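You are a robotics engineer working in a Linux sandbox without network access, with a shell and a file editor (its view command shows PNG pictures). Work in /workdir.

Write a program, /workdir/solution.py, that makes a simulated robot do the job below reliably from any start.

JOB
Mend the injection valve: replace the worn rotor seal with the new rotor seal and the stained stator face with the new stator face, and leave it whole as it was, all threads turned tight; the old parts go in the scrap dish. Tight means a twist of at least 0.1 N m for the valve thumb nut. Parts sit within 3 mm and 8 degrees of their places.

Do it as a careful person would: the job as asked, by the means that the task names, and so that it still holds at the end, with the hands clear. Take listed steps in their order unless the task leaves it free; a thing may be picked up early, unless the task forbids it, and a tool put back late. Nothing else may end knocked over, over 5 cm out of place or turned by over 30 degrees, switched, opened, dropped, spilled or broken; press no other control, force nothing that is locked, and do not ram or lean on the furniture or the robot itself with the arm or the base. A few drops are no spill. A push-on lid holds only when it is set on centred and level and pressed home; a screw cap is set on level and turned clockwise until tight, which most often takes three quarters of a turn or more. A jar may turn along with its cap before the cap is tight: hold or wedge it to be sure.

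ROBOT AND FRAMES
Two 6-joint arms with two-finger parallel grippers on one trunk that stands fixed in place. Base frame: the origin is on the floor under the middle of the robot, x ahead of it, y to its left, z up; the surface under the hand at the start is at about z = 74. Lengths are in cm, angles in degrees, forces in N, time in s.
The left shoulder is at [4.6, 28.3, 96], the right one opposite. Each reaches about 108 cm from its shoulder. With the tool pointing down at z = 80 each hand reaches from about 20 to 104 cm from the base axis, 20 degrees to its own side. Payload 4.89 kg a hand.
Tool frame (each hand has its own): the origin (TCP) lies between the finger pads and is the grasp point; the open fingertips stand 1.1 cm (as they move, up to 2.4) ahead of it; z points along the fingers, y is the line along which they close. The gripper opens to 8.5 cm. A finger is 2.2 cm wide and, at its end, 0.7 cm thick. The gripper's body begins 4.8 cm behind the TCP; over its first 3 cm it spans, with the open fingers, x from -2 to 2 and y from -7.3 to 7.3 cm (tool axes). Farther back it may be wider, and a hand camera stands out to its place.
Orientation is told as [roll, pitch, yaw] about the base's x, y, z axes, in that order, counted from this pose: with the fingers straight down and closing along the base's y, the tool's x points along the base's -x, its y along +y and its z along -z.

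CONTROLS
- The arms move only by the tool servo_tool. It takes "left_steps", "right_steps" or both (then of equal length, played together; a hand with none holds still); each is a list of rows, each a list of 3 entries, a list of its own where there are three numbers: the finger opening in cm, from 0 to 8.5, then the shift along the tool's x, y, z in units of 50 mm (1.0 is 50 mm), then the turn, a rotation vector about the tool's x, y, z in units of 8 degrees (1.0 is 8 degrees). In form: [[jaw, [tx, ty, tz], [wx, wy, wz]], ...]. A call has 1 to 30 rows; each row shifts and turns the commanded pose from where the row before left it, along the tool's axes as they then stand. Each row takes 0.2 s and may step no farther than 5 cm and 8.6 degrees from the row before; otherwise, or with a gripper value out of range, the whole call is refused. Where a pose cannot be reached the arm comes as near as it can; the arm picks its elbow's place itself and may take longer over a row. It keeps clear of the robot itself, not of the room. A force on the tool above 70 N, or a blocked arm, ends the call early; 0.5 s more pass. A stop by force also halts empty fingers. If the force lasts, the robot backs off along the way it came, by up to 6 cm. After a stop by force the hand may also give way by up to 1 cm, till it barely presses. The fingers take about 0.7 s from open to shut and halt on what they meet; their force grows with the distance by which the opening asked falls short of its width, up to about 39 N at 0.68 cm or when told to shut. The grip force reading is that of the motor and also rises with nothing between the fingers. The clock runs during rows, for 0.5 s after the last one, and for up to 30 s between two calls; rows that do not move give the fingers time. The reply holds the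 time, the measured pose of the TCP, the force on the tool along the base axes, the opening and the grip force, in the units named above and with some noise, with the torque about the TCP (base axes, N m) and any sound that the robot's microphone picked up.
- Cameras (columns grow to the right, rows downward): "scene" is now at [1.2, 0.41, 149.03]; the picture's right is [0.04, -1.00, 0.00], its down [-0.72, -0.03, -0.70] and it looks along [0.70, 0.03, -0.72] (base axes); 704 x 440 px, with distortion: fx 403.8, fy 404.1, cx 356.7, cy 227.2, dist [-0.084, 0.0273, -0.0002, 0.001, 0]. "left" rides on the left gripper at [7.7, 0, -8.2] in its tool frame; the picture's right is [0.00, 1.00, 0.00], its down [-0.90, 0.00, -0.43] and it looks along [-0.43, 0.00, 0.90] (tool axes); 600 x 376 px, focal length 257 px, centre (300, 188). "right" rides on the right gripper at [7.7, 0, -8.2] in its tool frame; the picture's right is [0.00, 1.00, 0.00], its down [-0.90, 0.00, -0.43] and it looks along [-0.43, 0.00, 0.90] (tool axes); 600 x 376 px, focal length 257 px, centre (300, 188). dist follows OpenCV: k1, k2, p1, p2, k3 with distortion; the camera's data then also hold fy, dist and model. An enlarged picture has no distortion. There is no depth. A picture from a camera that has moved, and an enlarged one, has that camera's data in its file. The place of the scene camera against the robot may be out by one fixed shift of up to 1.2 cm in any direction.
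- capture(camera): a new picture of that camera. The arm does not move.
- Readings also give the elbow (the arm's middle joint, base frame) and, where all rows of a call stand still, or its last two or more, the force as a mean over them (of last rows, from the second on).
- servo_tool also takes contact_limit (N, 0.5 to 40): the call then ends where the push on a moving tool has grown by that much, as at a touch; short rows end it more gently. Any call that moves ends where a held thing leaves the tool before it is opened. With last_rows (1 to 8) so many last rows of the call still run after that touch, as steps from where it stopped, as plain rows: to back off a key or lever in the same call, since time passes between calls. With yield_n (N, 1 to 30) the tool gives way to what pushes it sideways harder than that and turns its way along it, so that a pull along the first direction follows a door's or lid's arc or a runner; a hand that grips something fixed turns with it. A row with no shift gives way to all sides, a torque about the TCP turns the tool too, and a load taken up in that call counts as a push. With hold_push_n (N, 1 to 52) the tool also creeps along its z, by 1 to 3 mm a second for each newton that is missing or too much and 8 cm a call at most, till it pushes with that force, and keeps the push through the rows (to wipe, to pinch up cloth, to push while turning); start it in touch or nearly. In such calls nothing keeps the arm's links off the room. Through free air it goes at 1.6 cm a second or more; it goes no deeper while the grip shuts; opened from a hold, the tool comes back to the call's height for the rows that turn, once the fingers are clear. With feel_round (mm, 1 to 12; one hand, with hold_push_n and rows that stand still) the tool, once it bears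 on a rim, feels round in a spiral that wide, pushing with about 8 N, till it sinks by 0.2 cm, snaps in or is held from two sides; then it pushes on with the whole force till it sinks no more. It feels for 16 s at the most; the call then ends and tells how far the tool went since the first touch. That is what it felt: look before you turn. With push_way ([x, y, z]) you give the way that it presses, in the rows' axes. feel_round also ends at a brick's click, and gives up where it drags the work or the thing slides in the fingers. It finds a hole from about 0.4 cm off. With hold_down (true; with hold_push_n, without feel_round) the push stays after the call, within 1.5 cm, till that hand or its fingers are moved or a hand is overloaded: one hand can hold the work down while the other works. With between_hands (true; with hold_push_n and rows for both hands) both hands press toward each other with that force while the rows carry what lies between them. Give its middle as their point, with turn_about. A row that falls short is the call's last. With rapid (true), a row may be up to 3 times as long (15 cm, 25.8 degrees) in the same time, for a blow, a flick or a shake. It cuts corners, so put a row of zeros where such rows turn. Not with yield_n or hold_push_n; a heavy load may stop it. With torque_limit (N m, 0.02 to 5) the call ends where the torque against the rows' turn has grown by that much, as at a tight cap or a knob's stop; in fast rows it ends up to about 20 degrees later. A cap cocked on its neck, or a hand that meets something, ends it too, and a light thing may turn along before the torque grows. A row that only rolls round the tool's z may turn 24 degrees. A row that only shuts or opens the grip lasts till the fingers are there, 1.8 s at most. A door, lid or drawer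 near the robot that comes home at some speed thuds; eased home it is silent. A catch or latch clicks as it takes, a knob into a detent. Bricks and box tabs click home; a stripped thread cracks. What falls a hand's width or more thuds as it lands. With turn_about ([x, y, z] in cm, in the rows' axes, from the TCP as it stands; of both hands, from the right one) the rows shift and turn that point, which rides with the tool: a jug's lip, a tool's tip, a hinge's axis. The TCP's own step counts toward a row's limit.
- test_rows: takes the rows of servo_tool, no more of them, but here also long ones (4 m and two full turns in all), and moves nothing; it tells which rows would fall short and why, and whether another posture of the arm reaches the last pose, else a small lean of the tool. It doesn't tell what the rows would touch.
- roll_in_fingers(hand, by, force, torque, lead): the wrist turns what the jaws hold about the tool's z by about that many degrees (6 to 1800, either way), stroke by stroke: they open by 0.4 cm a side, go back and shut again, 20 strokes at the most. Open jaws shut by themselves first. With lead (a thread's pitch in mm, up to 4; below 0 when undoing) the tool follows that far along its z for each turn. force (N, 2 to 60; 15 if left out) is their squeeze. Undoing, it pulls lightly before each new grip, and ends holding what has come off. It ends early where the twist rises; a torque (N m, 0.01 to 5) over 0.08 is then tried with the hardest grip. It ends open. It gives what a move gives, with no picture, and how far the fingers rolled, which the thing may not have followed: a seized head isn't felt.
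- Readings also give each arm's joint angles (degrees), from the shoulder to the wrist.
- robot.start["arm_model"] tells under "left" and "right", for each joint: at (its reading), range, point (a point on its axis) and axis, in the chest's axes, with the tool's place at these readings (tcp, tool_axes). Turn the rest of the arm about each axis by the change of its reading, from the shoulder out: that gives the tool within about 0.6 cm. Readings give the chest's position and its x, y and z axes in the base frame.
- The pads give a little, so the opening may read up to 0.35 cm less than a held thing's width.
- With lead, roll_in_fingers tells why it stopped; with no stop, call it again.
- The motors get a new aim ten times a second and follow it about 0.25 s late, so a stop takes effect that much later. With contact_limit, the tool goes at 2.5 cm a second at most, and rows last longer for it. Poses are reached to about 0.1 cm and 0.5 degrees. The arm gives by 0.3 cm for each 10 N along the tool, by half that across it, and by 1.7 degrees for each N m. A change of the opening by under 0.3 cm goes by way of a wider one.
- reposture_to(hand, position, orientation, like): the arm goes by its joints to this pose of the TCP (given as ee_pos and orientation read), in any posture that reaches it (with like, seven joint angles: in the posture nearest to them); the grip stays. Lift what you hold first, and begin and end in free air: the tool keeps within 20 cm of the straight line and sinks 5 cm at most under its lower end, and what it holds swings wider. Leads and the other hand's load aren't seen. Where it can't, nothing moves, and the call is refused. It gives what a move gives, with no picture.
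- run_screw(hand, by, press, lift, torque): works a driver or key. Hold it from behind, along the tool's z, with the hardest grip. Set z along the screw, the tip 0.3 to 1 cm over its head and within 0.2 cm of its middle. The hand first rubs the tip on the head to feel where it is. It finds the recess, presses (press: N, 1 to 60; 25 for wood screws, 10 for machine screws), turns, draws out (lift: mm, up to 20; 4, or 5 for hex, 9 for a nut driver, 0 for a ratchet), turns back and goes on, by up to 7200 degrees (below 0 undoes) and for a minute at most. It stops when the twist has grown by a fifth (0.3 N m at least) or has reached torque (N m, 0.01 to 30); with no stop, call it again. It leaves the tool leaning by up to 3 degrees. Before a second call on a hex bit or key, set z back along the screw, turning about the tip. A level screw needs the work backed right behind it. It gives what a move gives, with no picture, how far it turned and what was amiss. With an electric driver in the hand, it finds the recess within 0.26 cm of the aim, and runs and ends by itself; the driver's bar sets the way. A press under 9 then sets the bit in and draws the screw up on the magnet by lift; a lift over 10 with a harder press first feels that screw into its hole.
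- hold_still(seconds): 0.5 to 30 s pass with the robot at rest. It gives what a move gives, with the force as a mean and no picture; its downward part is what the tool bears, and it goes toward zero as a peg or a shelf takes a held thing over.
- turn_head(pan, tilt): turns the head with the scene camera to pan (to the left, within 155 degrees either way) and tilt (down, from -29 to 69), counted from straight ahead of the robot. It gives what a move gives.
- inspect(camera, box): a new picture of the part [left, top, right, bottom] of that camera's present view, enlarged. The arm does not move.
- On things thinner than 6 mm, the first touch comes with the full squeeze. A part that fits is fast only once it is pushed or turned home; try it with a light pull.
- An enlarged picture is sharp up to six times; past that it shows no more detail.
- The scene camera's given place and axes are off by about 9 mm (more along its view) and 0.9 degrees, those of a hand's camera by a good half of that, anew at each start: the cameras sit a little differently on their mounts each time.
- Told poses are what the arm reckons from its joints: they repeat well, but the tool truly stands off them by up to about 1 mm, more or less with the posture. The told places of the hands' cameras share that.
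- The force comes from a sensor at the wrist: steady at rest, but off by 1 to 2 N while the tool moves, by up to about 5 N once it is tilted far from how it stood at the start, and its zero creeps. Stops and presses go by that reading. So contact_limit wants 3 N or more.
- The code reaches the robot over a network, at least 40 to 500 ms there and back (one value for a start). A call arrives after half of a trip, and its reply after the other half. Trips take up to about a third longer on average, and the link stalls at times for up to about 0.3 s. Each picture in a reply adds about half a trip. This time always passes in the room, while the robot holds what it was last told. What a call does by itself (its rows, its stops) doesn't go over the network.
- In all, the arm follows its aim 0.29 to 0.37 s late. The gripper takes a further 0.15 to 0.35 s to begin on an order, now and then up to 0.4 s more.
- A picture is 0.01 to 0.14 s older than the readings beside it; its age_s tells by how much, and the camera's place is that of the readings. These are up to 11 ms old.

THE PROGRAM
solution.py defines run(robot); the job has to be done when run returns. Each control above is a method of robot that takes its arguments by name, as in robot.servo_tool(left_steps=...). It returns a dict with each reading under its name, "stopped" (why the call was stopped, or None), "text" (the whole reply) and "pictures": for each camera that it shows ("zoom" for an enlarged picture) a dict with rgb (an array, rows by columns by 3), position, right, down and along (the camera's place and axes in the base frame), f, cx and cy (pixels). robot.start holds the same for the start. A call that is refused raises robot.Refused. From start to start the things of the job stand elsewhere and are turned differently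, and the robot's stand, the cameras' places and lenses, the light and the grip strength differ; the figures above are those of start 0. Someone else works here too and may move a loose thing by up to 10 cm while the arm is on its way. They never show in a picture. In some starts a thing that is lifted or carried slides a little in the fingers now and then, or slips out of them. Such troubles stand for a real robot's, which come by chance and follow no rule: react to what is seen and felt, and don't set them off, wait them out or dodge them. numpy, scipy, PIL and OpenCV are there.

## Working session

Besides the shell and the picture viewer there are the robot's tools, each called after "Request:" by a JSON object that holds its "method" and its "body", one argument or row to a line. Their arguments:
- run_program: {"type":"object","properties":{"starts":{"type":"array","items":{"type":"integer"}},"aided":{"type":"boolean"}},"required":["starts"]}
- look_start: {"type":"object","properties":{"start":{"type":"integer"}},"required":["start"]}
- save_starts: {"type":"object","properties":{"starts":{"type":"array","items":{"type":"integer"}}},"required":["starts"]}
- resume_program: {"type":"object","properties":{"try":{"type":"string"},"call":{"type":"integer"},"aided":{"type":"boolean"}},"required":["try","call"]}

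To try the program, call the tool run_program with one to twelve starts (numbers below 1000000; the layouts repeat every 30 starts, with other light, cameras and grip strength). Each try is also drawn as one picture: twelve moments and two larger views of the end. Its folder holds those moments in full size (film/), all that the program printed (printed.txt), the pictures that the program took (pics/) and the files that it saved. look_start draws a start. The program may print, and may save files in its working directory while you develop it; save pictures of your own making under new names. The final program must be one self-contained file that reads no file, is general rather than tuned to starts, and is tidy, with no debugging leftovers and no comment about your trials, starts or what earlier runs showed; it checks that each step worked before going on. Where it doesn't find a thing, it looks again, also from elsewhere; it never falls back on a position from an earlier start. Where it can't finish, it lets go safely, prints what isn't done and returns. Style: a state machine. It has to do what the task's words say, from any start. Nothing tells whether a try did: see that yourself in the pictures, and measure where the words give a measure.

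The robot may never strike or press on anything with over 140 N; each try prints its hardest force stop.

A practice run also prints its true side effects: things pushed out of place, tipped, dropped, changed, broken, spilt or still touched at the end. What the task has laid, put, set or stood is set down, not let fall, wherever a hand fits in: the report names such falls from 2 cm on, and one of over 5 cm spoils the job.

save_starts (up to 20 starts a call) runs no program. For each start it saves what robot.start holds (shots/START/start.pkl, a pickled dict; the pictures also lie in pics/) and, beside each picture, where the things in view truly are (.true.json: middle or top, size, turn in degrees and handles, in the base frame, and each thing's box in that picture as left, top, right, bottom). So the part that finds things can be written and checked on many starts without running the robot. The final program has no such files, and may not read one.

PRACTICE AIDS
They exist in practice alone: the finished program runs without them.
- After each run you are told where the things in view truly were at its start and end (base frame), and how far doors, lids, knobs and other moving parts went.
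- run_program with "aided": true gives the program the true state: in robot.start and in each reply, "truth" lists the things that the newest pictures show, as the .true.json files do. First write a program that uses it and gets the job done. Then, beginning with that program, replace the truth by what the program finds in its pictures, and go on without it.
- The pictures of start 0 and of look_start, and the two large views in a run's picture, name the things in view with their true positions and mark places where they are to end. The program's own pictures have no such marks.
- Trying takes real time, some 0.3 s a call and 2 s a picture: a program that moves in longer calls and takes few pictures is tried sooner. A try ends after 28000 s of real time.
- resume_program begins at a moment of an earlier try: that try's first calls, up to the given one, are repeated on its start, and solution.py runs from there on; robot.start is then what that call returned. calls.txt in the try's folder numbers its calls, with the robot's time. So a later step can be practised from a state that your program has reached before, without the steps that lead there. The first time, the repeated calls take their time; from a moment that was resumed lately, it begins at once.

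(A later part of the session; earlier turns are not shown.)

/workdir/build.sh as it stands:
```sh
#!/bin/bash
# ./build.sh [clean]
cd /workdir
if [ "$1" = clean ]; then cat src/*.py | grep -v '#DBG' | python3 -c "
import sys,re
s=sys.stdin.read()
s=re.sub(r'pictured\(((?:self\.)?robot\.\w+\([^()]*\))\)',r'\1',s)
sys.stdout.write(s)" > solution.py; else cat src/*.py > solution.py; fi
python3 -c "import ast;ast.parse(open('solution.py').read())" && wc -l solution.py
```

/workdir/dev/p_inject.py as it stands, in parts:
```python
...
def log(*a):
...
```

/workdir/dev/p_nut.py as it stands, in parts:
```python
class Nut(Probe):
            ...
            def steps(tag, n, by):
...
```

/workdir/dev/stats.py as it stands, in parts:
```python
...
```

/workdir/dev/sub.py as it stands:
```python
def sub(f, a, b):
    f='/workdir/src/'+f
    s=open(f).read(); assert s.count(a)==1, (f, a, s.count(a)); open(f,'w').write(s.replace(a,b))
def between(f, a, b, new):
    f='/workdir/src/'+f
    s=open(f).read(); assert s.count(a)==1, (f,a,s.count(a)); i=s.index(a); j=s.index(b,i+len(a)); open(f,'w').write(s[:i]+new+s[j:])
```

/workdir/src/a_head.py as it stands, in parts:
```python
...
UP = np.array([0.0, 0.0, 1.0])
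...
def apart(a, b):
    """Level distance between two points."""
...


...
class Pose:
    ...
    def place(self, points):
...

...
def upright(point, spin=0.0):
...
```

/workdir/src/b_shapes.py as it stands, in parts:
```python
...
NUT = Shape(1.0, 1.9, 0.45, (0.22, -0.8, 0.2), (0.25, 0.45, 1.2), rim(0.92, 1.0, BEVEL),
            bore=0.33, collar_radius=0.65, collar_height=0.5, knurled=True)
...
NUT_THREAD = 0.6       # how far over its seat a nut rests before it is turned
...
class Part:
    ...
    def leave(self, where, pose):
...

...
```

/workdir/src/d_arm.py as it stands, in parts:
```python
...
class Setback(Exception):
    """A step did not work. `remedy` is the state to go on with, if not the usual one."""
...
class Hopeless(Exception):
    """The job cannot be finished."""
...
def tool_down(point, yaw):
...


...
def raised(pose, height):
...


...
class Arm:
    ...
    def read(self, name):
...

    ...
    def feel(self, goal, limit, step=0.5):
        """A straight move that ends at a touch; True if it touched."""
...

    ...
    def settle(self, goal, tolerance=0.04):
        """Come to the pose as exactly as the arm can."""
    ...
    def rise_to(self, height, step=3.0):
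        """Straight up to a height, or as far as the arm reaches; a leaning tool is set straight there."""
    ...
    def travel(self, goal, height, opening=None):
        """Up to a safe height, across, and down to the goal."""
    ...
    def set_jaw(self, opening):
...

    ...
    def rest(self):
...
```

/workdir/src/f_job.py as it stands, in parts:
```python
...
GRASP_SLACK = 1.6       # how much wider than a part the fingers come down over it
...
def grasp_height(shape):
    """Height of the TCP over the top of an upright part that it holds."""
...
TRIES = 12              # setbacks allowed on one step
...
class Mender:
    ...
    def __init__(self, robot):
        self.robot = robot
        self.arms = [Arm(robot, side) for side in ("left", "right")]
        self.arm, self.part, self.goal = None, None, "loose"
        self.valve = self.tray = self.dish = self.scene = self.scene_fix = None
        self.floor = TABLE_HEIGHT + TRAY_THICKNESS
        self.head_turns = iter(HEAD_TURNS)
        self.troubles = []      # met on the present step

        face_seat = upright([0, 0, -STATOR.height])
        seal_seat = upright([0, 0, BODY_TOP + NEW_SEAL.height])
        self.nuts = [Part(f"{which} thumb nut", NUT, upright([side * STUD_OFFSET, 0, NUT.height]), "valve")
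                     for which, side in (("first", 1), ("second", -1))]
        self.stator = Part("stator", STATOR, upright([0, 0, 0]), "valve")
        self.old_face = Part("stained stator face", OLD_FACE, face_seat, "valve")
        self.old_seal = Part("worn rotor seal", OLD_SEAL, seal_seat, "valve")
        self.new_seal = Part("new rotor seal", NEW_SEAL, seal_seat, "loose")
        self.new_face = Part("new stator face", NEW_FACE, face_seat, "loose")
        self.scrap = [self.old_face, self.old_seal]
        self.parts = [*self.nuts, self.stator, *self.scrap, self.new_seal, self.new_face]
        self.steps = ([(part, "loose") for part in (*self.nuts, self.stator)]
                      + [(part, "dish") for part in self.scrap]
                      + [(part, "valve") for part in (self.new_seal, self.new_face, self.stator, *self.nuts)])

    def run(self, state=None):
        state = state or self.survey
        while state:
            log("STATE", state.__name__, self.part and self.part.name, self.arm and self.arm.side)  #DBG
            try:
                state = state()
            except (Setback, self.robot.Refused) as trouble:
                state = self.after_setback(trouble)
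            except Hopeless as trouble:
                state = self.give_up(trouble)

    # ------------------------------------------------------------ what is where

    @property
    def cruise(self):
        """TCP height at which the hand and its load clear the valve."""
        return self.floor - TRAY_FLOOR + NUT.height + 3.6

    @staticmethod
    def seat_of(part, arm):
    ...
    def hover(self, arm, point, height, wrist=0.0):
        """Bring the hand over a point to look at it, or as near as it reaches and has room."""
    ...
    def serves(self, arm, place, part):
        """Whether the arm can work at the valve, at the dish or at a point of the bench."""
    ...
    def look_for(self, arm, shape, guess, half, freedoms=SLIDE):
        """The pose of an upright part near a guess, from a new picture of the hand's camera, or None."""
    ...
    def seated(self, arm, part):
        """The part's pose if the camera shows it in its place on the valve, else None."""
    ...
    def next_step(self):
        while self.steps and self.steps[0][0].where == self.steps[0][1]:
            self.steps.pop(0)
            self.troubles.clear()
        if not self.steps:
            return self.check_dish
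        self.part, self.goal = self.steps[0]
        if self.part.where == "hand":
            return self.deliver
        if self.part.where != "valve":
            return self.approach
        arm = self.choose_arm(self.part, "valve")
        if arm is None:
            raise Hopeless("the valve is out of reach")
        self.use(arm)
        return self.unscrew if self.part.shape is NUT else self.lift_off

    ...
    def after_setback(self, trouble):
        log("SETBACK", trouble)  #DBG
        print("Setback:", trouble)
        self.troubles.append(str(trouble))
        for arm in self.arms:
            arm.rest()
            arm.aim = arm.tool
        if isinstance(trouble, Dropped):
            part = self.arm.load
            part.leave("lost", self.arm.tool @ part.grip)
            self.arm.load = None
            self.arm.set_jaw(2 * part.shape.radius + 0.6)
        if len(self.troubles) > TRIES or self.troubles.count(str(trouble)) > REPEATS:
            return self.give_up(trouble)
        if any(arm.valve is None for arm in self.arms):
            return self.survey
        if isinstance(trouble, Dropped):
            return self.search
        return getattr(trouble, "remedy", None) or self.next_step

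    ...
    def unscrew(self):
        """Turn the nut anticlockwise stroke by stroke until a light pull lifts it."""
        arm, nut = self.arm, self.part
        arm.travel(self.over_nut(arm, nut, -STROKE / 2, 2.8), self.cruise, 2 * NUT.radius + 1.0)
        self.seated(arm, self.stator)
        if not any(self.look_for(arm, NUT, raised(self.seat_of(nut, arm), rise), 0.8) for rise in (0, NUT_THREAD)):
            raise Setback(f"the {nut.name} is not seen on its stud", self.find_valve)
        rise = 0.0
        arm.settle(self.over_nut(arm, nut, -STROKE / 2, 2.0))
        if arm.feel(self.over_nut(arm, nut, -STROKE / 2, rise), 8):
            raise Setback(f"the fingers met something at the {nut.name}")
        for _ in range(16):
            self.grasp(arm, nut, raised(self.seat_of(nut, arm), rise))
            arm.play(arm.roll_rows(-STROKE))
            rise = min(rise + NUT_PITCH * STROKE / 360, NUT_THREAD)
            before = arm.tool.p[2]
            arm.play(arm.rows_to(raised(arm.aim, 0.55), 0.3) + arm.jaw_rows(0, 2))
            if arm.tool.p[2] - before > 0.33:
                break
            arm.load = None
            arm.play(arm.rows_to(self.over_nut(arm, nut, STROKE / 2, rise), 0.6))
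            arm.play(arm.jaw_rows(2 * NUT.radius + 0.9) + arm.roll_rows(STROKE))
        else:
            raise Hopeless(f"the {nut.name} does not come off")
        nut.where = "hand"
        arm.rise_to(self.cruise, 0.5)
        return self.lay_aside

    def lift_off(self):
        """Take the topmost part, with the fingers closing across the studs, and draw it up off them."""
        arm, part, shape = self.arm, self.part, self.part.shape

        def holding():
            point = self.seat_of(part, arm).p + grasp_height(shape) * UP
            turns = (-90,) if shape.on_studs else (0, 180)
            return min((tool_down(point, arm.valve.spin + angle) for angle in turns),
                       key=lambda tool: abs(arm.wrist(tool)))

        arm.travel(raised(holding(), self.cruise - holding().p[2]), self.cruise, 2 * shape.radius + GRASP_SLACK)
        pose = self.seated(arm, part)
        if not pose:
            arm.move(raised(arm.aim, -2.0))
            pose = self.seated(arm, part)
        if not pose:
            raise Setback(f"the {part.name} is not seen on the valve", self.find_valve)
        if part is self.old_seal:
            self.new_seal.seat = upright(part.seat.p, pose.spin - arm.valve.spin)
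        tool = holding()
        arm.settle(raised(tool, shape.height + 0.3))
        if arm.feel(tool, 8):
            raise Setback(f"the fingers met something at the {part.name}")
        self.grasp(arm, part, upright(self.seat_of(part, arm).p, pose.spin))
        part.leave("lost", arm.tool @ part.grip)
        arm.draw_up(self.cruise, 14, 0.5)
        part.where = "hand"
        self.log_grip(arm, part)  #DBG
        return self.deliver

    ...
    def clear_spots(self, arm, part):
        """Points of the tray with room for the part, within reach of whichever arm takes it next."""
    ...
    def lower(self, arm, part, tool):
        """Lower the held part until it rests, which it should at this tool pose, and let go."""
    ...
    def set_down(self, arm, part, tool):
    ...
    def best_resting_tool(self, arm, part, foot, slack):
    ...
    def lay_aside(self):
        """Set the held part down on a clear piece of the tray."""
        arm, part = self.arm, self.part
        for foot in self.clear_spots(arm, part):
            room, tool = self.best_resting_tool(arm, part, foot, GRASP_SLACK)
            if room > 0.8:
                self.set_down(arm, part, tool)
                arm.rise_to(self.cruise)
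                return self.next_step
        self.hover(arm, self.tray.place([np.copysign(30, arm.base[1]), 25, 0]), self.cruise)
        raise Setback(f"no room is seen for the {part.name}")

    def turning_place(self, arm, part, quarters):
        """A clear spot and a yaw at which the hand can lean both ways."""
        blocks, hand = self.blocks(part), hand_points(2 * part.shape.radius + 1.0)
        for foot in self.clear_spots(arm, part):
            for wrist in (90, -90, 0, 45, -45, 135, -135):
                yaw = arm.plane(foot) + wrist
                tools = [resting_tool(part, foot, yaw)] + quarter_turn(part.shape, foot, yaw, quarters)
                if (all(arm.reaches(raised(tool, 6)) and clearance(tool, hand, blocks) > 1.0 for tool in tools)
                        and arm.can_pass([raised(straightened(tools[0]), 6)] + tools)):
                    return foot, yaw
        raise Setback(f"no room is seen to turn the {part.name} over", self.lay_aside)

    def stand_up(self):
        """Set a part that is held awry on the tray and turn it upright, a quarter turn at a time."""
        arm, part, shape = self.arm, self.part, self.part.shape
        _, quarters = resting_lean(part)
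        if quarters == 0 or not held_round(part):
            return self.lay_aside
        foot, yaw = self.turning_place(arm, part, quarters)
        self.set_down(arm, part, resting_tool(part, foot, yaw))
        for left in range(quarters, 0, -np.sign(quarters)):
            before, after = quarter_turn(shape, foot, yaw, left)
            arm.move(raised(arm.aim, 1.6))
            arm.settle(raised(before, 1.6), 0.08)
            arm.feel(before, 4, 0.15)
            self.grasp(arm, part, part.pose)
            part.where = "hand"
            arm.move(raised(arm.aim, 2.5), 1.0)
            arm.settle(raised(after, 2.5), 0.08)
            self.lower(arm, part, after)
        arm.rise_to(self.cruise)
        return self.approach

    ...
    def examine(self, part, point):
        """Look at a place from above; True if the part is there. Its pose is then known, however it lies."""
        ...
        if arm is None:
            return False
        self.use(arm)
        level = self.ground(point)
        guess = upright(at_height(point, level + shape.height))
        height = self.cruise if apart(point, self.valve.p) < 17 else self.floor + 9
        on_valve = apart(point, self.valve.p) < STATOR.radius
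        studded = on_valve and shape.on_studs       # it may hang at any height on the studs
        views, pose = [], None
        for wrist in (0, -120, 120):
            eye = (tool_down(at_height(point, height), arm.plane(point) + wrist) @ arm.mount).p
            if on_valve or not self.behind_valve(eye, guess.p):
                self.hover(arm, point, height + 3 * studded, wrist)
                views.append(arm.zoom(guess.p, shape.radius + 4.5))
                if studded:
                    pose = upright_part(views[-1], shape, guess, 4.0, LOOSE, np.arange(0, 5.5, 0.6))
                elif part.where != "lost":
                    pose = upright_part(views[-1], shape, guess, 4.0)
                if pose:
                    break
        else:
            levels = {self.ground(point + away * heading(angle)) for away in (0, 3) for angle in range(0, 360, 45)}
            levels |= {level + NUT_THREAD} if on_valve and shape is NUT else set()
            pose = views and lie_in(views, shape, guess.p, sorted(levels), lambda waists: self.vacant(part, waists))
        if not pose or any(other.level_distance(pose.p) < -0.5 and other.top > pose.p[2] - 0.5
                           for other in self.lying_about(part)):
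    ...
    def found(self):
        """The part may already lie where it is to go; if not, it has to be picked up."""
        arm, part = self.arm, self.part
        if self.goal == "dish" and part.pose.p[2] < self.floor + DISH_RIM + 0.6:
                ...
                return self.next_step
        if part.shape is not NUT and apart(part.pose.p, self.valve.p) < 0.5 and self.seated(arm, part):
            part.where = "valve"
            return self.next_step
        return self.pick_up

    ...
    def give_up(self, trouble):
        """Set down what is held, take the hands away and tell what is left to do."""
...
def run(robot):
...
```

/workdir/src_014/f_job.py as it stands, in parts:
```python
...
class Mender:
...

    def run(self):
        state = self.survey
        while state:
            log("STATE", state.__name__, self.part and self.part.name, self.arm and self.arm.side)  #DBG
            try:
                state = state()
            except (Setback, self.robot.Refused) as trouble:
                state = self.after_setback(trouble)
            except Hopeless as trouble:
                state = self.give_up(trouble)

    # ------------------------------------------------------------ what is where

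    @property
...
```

```bash
cd /workdir; cat > /tmp/e.py <<'E'
exec(open('/workdir/dev/sub.py').read())
between('f_job.py','    def run(self, state=None):','    # ------------------------------------------------------------ what is where','''    def run(self):
        state = self.survey
        while state:
            log("STATE", state.__name__, self.part and self.part.name, self.arm and self.arm.side)  #DBG
            try:
                state = state()
            except Hopeless as trouble:
                state = self.give_up(trouble)
            except Exception as trouble:        # a setback, a refused call or a picture that makes no sense
                if not isinstance(trouble, Setback): import traceback; log("UNEXPECTED", traceback.format_exc())  #DBG
                state = self.after_setback(trouble)

''')
sub('f_job.py','''        self.troubles = []      # met on the present step
''','''        self.troubles = []      # met on the present step
        self.rounds = 0         # how often it has been begun
''')
sub('f_job.py','''            self.troubles.clear()
        if not self.steps:
            return self.check_dish
        self.part, self.goal = self.steps[0]
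''','''            self.troubles, self.rounds = [], 0
        if not self.steps:
            return self.check_dish
        self.part, self.goal = self.steps[0]
        self.rounds += 1
        if self.rounds > 2 * TRIES:
            raise Hopeless(f"there is no getting on with the {self.part.name}")
''')
sub('f_job.py','''            arm.rest()
            arm.aim = arm.tool
        if isinstance(trouble, Dropped):
            part = self.arm.load
            part.leave("lost", self.arm.tool @ part.grip)
            self.arm.load = None
            self.arm.set_jaw(2 * part.shape.radius + 0.6)
''','''            arm.rest()
            arm.aim, part = arm.tool, arm.load
            if part and (isinstance(trouble, Dropped) or part.where != "hand"):
                part.leave("lost", arm.tool @ part.grip)
                arm.load = None
                arm.set_jaw(2 * part.shape.radius + 0.8)
''')
sub('f_job.py','''        arm.rise_to(self.cruise)
        return self.approach

    def dish_spot''','''        arm.rise_to(self.cruise)
        return self.next_step

    def dish_spot''')
sub('f_job.py','''            self.lower(arm, part, after)
''','''            self.lower(arm, part, after)
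        part.where = "lost"
''')
sub('f_job.py','''        self.seated(arm, self.stator)
        if not any(self.look_for(arm, NUT, raised(self.seat_of(nut, arm), rise), 0.8) for rise in (0, NUT_THREAD)):
            raise Setback(f"the {nut.name} is not seen on its stud", self.find_valve)
''','''        if not self.seated(arm, self.stator) and not self.look_for(arm, NUT, self.seat_of(nut, arm), 0.5):
            raise Setback(f"the {nut.name} is not seen on its stud", self.find_valve)
''')
between('f_job.py','        def holding():','        arm.settle(raised(tool, shape.height + 0.3))\n        if arm.feel(tool, 8):','''        def holding():
            point = self.seat_of(part, arm).p + grasp_height(shape) * UP
            turns = (-90,) if shape.on_studs else (0, 180)
            return min((tool_down(point, arm.valve.spin + angle) for angle in turns),
                       key=lambda tool: abs(arm.wrist(tool)))

        for wrist in (arm.wrist(holding()), 0, -100, 100):
            self.hover(arm, self.valve.p, self.cruise, wrist)
            pose = self.seated(arm, part)
            if pose:
                break
        else:
            raise Setback(f"the {part.name} is not seen on the valve", self.find_valve)
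        if part is self.old_seal:
            self.new_seal.seat = upright(part.seat.p, pose.spin - arm.valve.spin)
        tool = holding()
        arm.travel(raised(tool, shape.height + 1.5), self.cruise, 2 * shape.radius + GRASP_SLACK)
''')
between('f_job.py','        for foot in self.clear_spots(arm, part):\n            room, tool','    def turning_place','''        places = (self.best_resting_tool(arm, part, foot, GRASP_SLACK) for foot in self.clear_spots(arm, part))
        tool = next((tool for room, tool in places if room > 0.8), None)
        if tool is None:        # the arm may be hiding the tray from the scene camera
            self.hover(arm, self.tray.place([np.copysign(30, arm.base[1]), 25, 0]), self.cruise)
            raise Setback(f"no room is seen for the {part.name}")
        self.set_down(arm, part, tool)
        arm.rise_to(self.cruise)
        if part.where == self.goal and not (self.examine(part, part.pose.p) and part.pose.tilt < 1):
            part.where = "lost"
            raise Setback(f"the {part.name} does not stand where it was set down")
        return self.next_step

''')
sub('f_job.py','''        views, pose = [], None
''','''        doubted = part.where == "lost" or (shape is NUT and self.troubles)      # to be standing upright
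        views, pose = [], None
''')
sub('f_job.py','                elif part.where != "lost":\n','                elif not doubted:\n')
sub('f_job.py','''        if part.shape is not NUT and apart(part.pose.p, self.valve.p) < 0.5 and self.seated(arm, part):
            part.where = "valve"
            return self.next_step
''','''        if apart(part.pose.p, self.seat_of(part, arm).p) < 0.5:
            if part.shape is NUT and part.pose.tilt < 1 and self.serves(arm, "valve", part):
                return self.unscrew
            if part.shape is not NUT and self.seated(arm, part):
                part.where = "valve"
                return self.next_step
''')
E
python /tmp/e.py && ./build.sh && python -c "import solution"; python dev/stats.py 023 2>&1 | tail -32 | cut -c1-150
```

```text
1999 solution.py
new rotor seal       approach   n 10 share [0.9  0.92 0.93] marks [0.48 0.48 0.48] like [0.88 0.93 0.94] bore [ 0. -0.]
new rotor seal       fit        n  9 share [0.48 0.6  0.6 ] marks [0.31 0.35 0.36] like [0.83 0.83 0.84] bore [0.04 0.11]
new rotor seal       found      n  1 share [0.62] marks [0.42] like [0.84] bore [-0.03]
new rotor seal       pick_up    n 15 share [0.62 0.63 0.63] marks [0.46 0.47 0.47] like [0.82 0.83 0.88] bore [0.02 0.04]
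new rotor seal       search     n  7 share [0.52 0.85 1.  ] marks [0.   0.47 0.48] like [0.94 0.97 1.  ] bore [0. 0.]
new stator face      approach   n  9 share [1. 1. 1.] marks [0.47 0.47 0.47] like [0.94 0.94 0.95] bore [-0.1 -0.1]
new stator face      fit        n 10 share [0.72 0.72 0.76] marks [0.23 0.26 0.27] like [0.87 0.88 0.9 ] bore [0.04 0.05]
new stator face      pick_up    n 16 share [0.89 0.9  0.9 ] marks [0.44 0.45 0.45] like [0.73 0.78 0.88] bore [-0.1  -0.05]
new stator face      search     n  7 share [1. 1. 1.] marks [0.47 0.47 0.48] like [0.91 0.93 0.95] bore [-0.13 -0.09]
stained stator face  approach   n  2 share [0.43 0.43] marks [0.47 0.47] like [0.76 0.76] bore []
stained stator face  check_dish n  1 share [0.1] marks [0.34] like [0.68] bore []
stained stator face  discard    n 10 share [0.37 0.99 1.  ] marks [0.47 0.48 0.48] like [0.72 0.78 0.8 ] bore [-0.89 -0.88]
stained stator face  lift_off   n 10 share [0.97 0.97 0.97] marks [0.28 0.29 0.31] like [0.89 0.94 0.95] bore [-0.72 -0.72]
stained stator face  pick_up    n  3 share [0.85 1.   1.  ] marks [0.47 0.47 0.47] like [0.76 0.93 0.93] bore [-0.84 -0.79]
stained stator face  search     n  3 share [1. 1. 1.] marks [0.46 0.47 0.47] like [0.82 0.87 0.88] bore [-0.9 -0.9]
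stator               approach   n 14 share [0.55 1.   1.  ] marks [0.24 0.38 0.38] like [0.88 0.89 0.9 ] bore [0. 0.]
stator               fit        n  9 share [0.92 0.93 0.96] marks [0.36 0.37 0.38] like [0.68 0.83 0.86] bore [0. 0.]
stator               found      n  2 share [0.99 1.  ] marks [0.4  0.41] like [0.9  0.91] bore [0. 0.]
stator               lift_off   n 11 share [0.99 1.   1.  ] marks [0.36 0.36 0.36] like [0.88 0.91 0.91] bore [0. 0.]
stator               pick_up    n 21 share [0.06 0.8  0.93] marks [0.01 0.34 0.36] like [0.02 0.39 0.45] bore [0. 0.]
stator               search     n 10 share [0.38 1.   1.  ] marks [0.15 0.38 0.39] like [0.89 0.9  0.9 ] bore [0. 0.]
thumb nut            approach   n 29 share [0. 0. 0.] marks [0. 0. 0.] like [0.   0.03 0.1 ] bore [0.01 0.01]
thumb nut            check_dish n 19 share [0.14 0.91 0.96] marks [0.1  0.12 0.12] like [0.53 0.65 0.72] bore [-0.    0.01]
thumb nut            pick_up    n 49 share [0.   0.   0.63] marks [0. 0. 0.] like [0.   0.   0.58] bore [0.02 0.07]
thumb nut            screw_on   n 20 share [0.71 0.71 0.72] marks [0.26 0.27 0.28] like [0.32 0.41 0.41] bore [0. 0.]
thumb nut            search     n 23 share [0.82 0.89 0.92] marks [0. 0. 0.] like [0.92 0.98 0.99] bore [0.01 0.01]
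thumb nut            unscrew    n 35 share [0.43 0.51 0.51] marks [0. 0. 0.] like [0.33 0.38 0.41] bore [ 0. -0.]
worn rotor seal      discard    n 10 share [0.96 0.98 0.98] marks [0.12 0.12 0.13] like [0.5  0.67 0.75] bore [0.01 0.01]
worn rotor seal      found      n  1 share [0.65] marks [0.13] like [0.98] bore [-0.]
worn rotor seal      lift_off   n 11 share [0.61 0.63 0.67] marks [0.07 0.08 0.08] like [0.49 0.53 0.63] bore [-0.    0.12]
worn rotor seal      pick_up    n  3 share [0.63 0.76 0.87] marks [0.   0.06 0.16] like [0.3  0.73 0.77] bore [-0.02  0.01]
worn rotor seal      search     n  6 share [0.93 0.98 1.  ] marks [0.04 0.07 0.11] like [0.24 0.27 0.79] bore [0.   0.01]
```

```bash
cd /workdir; wc -l src/*.py; cat build.sh; ls runs | tail -15
```

```text
   74 src/a_head.py
  125 src/b_shapes.py
   14 src/b_zdebug.py
  427 src/c_vision.py
  305 src/d_arm.py
   65 src/e_room.py
  989 src/f_job.py
 1999 total
#!/bin/bash
# ./build.sh [clean]
cd /workdir
if [ "$1" = clean ]; then cat src/*.py | grep -v '#DBG' | python3 -c "
import sys,re
s=sys.stdin.read()
s=re.sub(r'pictured\(((?:self\.)?robot\.\w+\([^()]*\))\)',r'\1',s)
sys.stdout.write(s)" > solution.py; else cat src/*.py > solution.py; fi
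python3 -c "import ast;ast.parse(open('solution.py').read())" && wc -l solution.py
022_start35
022_start36
022_start37
022_start38
022_start39
023_start60
023_start61
023_start62
023_start63
023_start64
023_start65
023_start66
023_start67
023_start68
023_start69
```

```bash
cd /workdir; cat src/a_head.py src/b_shapes.py src/b_zdebug.py
```

```text
"""Mend the injection valve: take it apart, swap rotor seal and stator face, build it up again.

Lengths are in cm, angles in degrees, forces in N, all in the robot's base frame.
"""
from contextlib import suppress
from dataclasses import dataclass, field
from itertools import combinations, islice, product

import cv2
import numpy as np
from scipy.optimize import least_squares
from scipy.spatial.transform import Rotation

UP = np.array([0.0, 0.0, 1.0])


def turn(axis, degrees):
    return Rotation.from_rotvec(np.radians(degrees) * np.asarray(axis, float)).as_matrix()


def heading(degrees):
    """Level unit vector(s) at this angle from the base's x."""
    a = np.radians(degrees)
    return np.stack([np.cos(a), np.sin(a), np.zeros_like(a)], -1)


def bearing(vector):
    return float(np.degrees(np.arctan2(vector[1], vector[0])))


def wrap(degrees, period=360.0):
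    return (degrees + period / 2) % period - period / 2


def unit(vectors):
    return vectors / np.maximum(np.linalg.norm(vectors, axis=-1, keepdims=True), 1e-9)


def at_height(point, z):
    return np.array([point[0], point[1], z], float)


def apart(a, b):
    """Level distance between two points."""
    return float(np.hypot(a[0] - b[0], a[1] - b[1]))


@dataclass
class Pose:
    p: np.ndarray
    R: np.ndarray

    def __matmul__(self, other):
        return Pose(self.p + self.R @ other.p, self.R @ other.R)

    def inverse(self):
        return Pose(-self.R.T @ self.p, self.R.T)

    def place(self, points):
        return self.p + np.asarray(points) @ self.R.T

    @property
    def spin(self):
        return bearing(self.R[:, 0])

    @property
    def tilt(self):
        return float(np.degrees(np.arccos(np.clip(self.R[2, 2], -1, 1))))


def upright(point, spin=0.0):
    return Pose(np.array(point, float), turn(UP, spin))


# ---------------------------------------------------------------- the parts

@dataclass
class Shape:
    """A round part. Its frame is the middle of its top, z up, x through the stud holes."""
    radius: float
    height: float
    finger_gap: float      # from its foot up to the fingertips that hold it
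    colour: tuple          # of its top: log R/G, log B/G, log brightness over the tray's
    spread: tuple          # how far each of these may be out
    circles: list          # x, y, z, radius, kind of edge, weight; the top's rim comes first
    marks: tuple = ()      # angles of the marks that tell how it is turned
    mark_circle: float = 0.0
    mark_size: float = 0.0
    mark_span: float = 0.0
    mark_shade: float = 1.0    # 1 for dark marks, -1 for light ones
    thin_marks: bool = False
    period: float = 360.0
    bore: float = 0.0              # radius of the hollow in its underside
    collar_radius: float = 0.0     # of a narrower foot
    collar_height: float = 0.0
    knurled: bool = False
    least: tuple = (0.5, -1.0, 0.3)    # share of its circles, darkness of its marks and likeness of colour to count as seen

    @property
    def top_radius(self):
        return self.circles[0][3]

    @property
    def on_studs(self):
        """Whether both studs pass through it."""
        return self.radius > STUD_OFFSET

    @property
    def waist(self):
        """How far under the top the middle of the full-width body is."""
        return (self.height - self.collar_height) / 2

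    def waist_height(self, rise):
        """Height of the waist over the part's lowest point; `rise` is the z of its axis."""
        slant = np.sqrt(np.maximum(1 - np.square(rise), 0))
        return np.maximum(self.radius * slant + self.waist * np.abs(rise),
                          self.collar_radius * slant + (self.height - self.waist) * rise)

    def waist_of(self, pose):
        return pose.place([0, 0, -self.waist])

    def lying(self, waist, axis):
        """The pose with the waist at this point and the top toward `axis`."""
        swing = Rotation.from_euler("yz", [np.degrees(np.arccos(np.clip(axis[2], -1, 1))), bearing(axis)], True)
        return Pose(waist + self.waist * axis, swing.as_matrix())


EDGE, BEVEL, DARK_SPOT, DARK_ARCS = range(4)


def rim(radius, weight=1.0, kind=EDGE):
    return [(0, 0, 0, radius, kind, weight)]


def dark_circles(angles, distance, radius, weight=1.0):
    return [(*(distance * heading(a)), radius, DARK_SPOT, weight) for a in angles]


STUD_OFFSET = 2.1
PORTS = (60, 90, 120, 240, 270, 300)
PIN_HOLES = dark_circles(range(0, 360, 60), 0.8, 0.06)
HOLES = dict(marks=(0, 180), mark_circle=STUD_OFFSET, mark_size=0.25, mark_span=14, period=180, bore=1.45,
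             least=(0.58, 0.12, 0.25))
GROOVES = dict(marks=(0, 120, 240), mark_circle=0.8, mark_size=0.2, mark_span=60, thin_marks=True,
               period=120, bore=0.43)

STATOR = Shape(2.9, 1.9, 0.35, (-0.03, 0.03, 0.55), (0.12, 0.12, 0.7),
               rim(2.87, 0.5) + dark_circles(PORTS, 2.0, 0.36), PORTS, 2.0, 0.3, 18, period=180,
               least=(0.65, 0.22, 0.0))
NEW_FACE = Shape(2.9, 2.0, 0.35, (-0.01, -0.02, 0.8), (0.08, 0.08, 0.5),
                 rim(2.89) + PIN_HOLES + dark_circles((0, 180), STUD_OFFSET, 0.32, 0.3), **HOLES)
OLD_FACE = Shape(2.9, 2.0, 0.35, (0.27, -0.32, 0.05), (0.25, 0.3, 0.75),
                 rim(2.89) + rim(1.18) + PIN_HOLES, **HOLES)
NEW_SEAL = Shape(1.4, 1.3, 0.25, (0.14, -0.24, 0.5), (0.12, 0.16, 0.7),
                 rim(1.35, 0.5, BEVEL) + rim(0.8, 1.5, DARK_ARCS), least=(0.4, 0.12, 0.3), **GROOVES)
OLD_SEAL = Shape(1.4, 1.3, 0.25, (0.0, 0.02, -0.7), (0.12, 0.12, 0.8), rim(1.37),
                 mark_shade=-1, least=(0.45, -1.0, 0.15), **GROOVES)
NUT = Shape(1.0, 1.9, 0.45, (0.22, -0.8, 0.2), (0.25, 0.45, 1.2), rim(0.92, 1.0, BEVEL),
            bore=0.33, collar_radius=0.65, collar_height=0.5, knurled=True)
NUT_PITCH = 0.1
NUT_THREAD = 0.6       # how far over its seat a nut rests before it is turned

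# Heights over the stator's top in the assembled valve.
STUD_TIP = 1.4
BODY_TOP = -3.9
PEG_TIP = -3.1
COLLAR_TOP = -7.0
PLATE_TOP = -9.3
TRAY_FLOOR = -10.9

TABLE_HEIGHT = 74.0
TRAY_THICKNESS = 0.6
TRAY_SIZE = (70.0, 32.0)
LEAFLET_GAP = 1.9      # from the back of the tray to the foot of the leaflet
PLATE_SIZE = (15.0, 11.0)
DISH_SIZE = (15.0, 11.0)
DISH_FLOOR = 0.4
DISH_RIM = 2.4


@dataclass
class Part:
    name: str
    shape: Shape
    seat: Pose             # its place in the valve's frame
    where: str             # "valve", "hand", "loose", "lost" or "dish"
    pose: Pose = None      # where it was last known to be
    spin: float = 0.0      # how it was turned when it was last let go
    grip: Pose = None      # its pose in the tool's frame while it is held
    bad_yaws: list = field(default_factory=list)    # at which a try to take it came to nothing
    rechecked: bool = False

    def leave(self, where, pose):
        self.where, self.pose, self.spin = where, pose, pose.spin

    def untried(self, yaw):
        return all(abs(wrap(yaw - bad, 180)) > 20 for bad in self.bad_yaws)


_LOG = []  #DBG
_TRUTH = {}  #DBG
def log(*a):  #DBG
    with open("log.txt", "a") as f: f.write(" ".join(str(x) for x in a) + "\n")  #DBG
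def trace(arm, rows, limits):  #DBG
    r, s = arm.reading, arm.side  #DBG
    extra = [l[:150] for l in r["text"].split("\n") if not l.startswith(("left_", "right_", "chest", "head", "time", "left joints", "right joints"))]  #DBG
    log("    .%s t%.0f n%d %s" % (s[0], r["time"], len(rows), "".join(k[0] + str(v) for k, v in limits.items())), r[s + "_ee_pos"], r[s + "_orientation"], "e", np.round(arm.tool.p - arm.aim.p, 2), "F", r[s + "_contact_force"], "Mz", r[s + "_moment"][2], "w", r[s + "_grip_width"], *extra)  #DBG
def pictured(r):  #DBG
    for t in r.get("truth", []):  #DBG
        if "centre" in t and ("seal" in t["name"] or "stator" in t["name"] or "nut" in t["name"]):  #DBG
            line = "%s %s %s %s" % (t["name"], t["centre"], t["yaw"], t["tilt"])  #DBG
            if line not in _LOG: _LOG.append(line); log("      TRUE", line)  #DBG
    return r  #DBG
```

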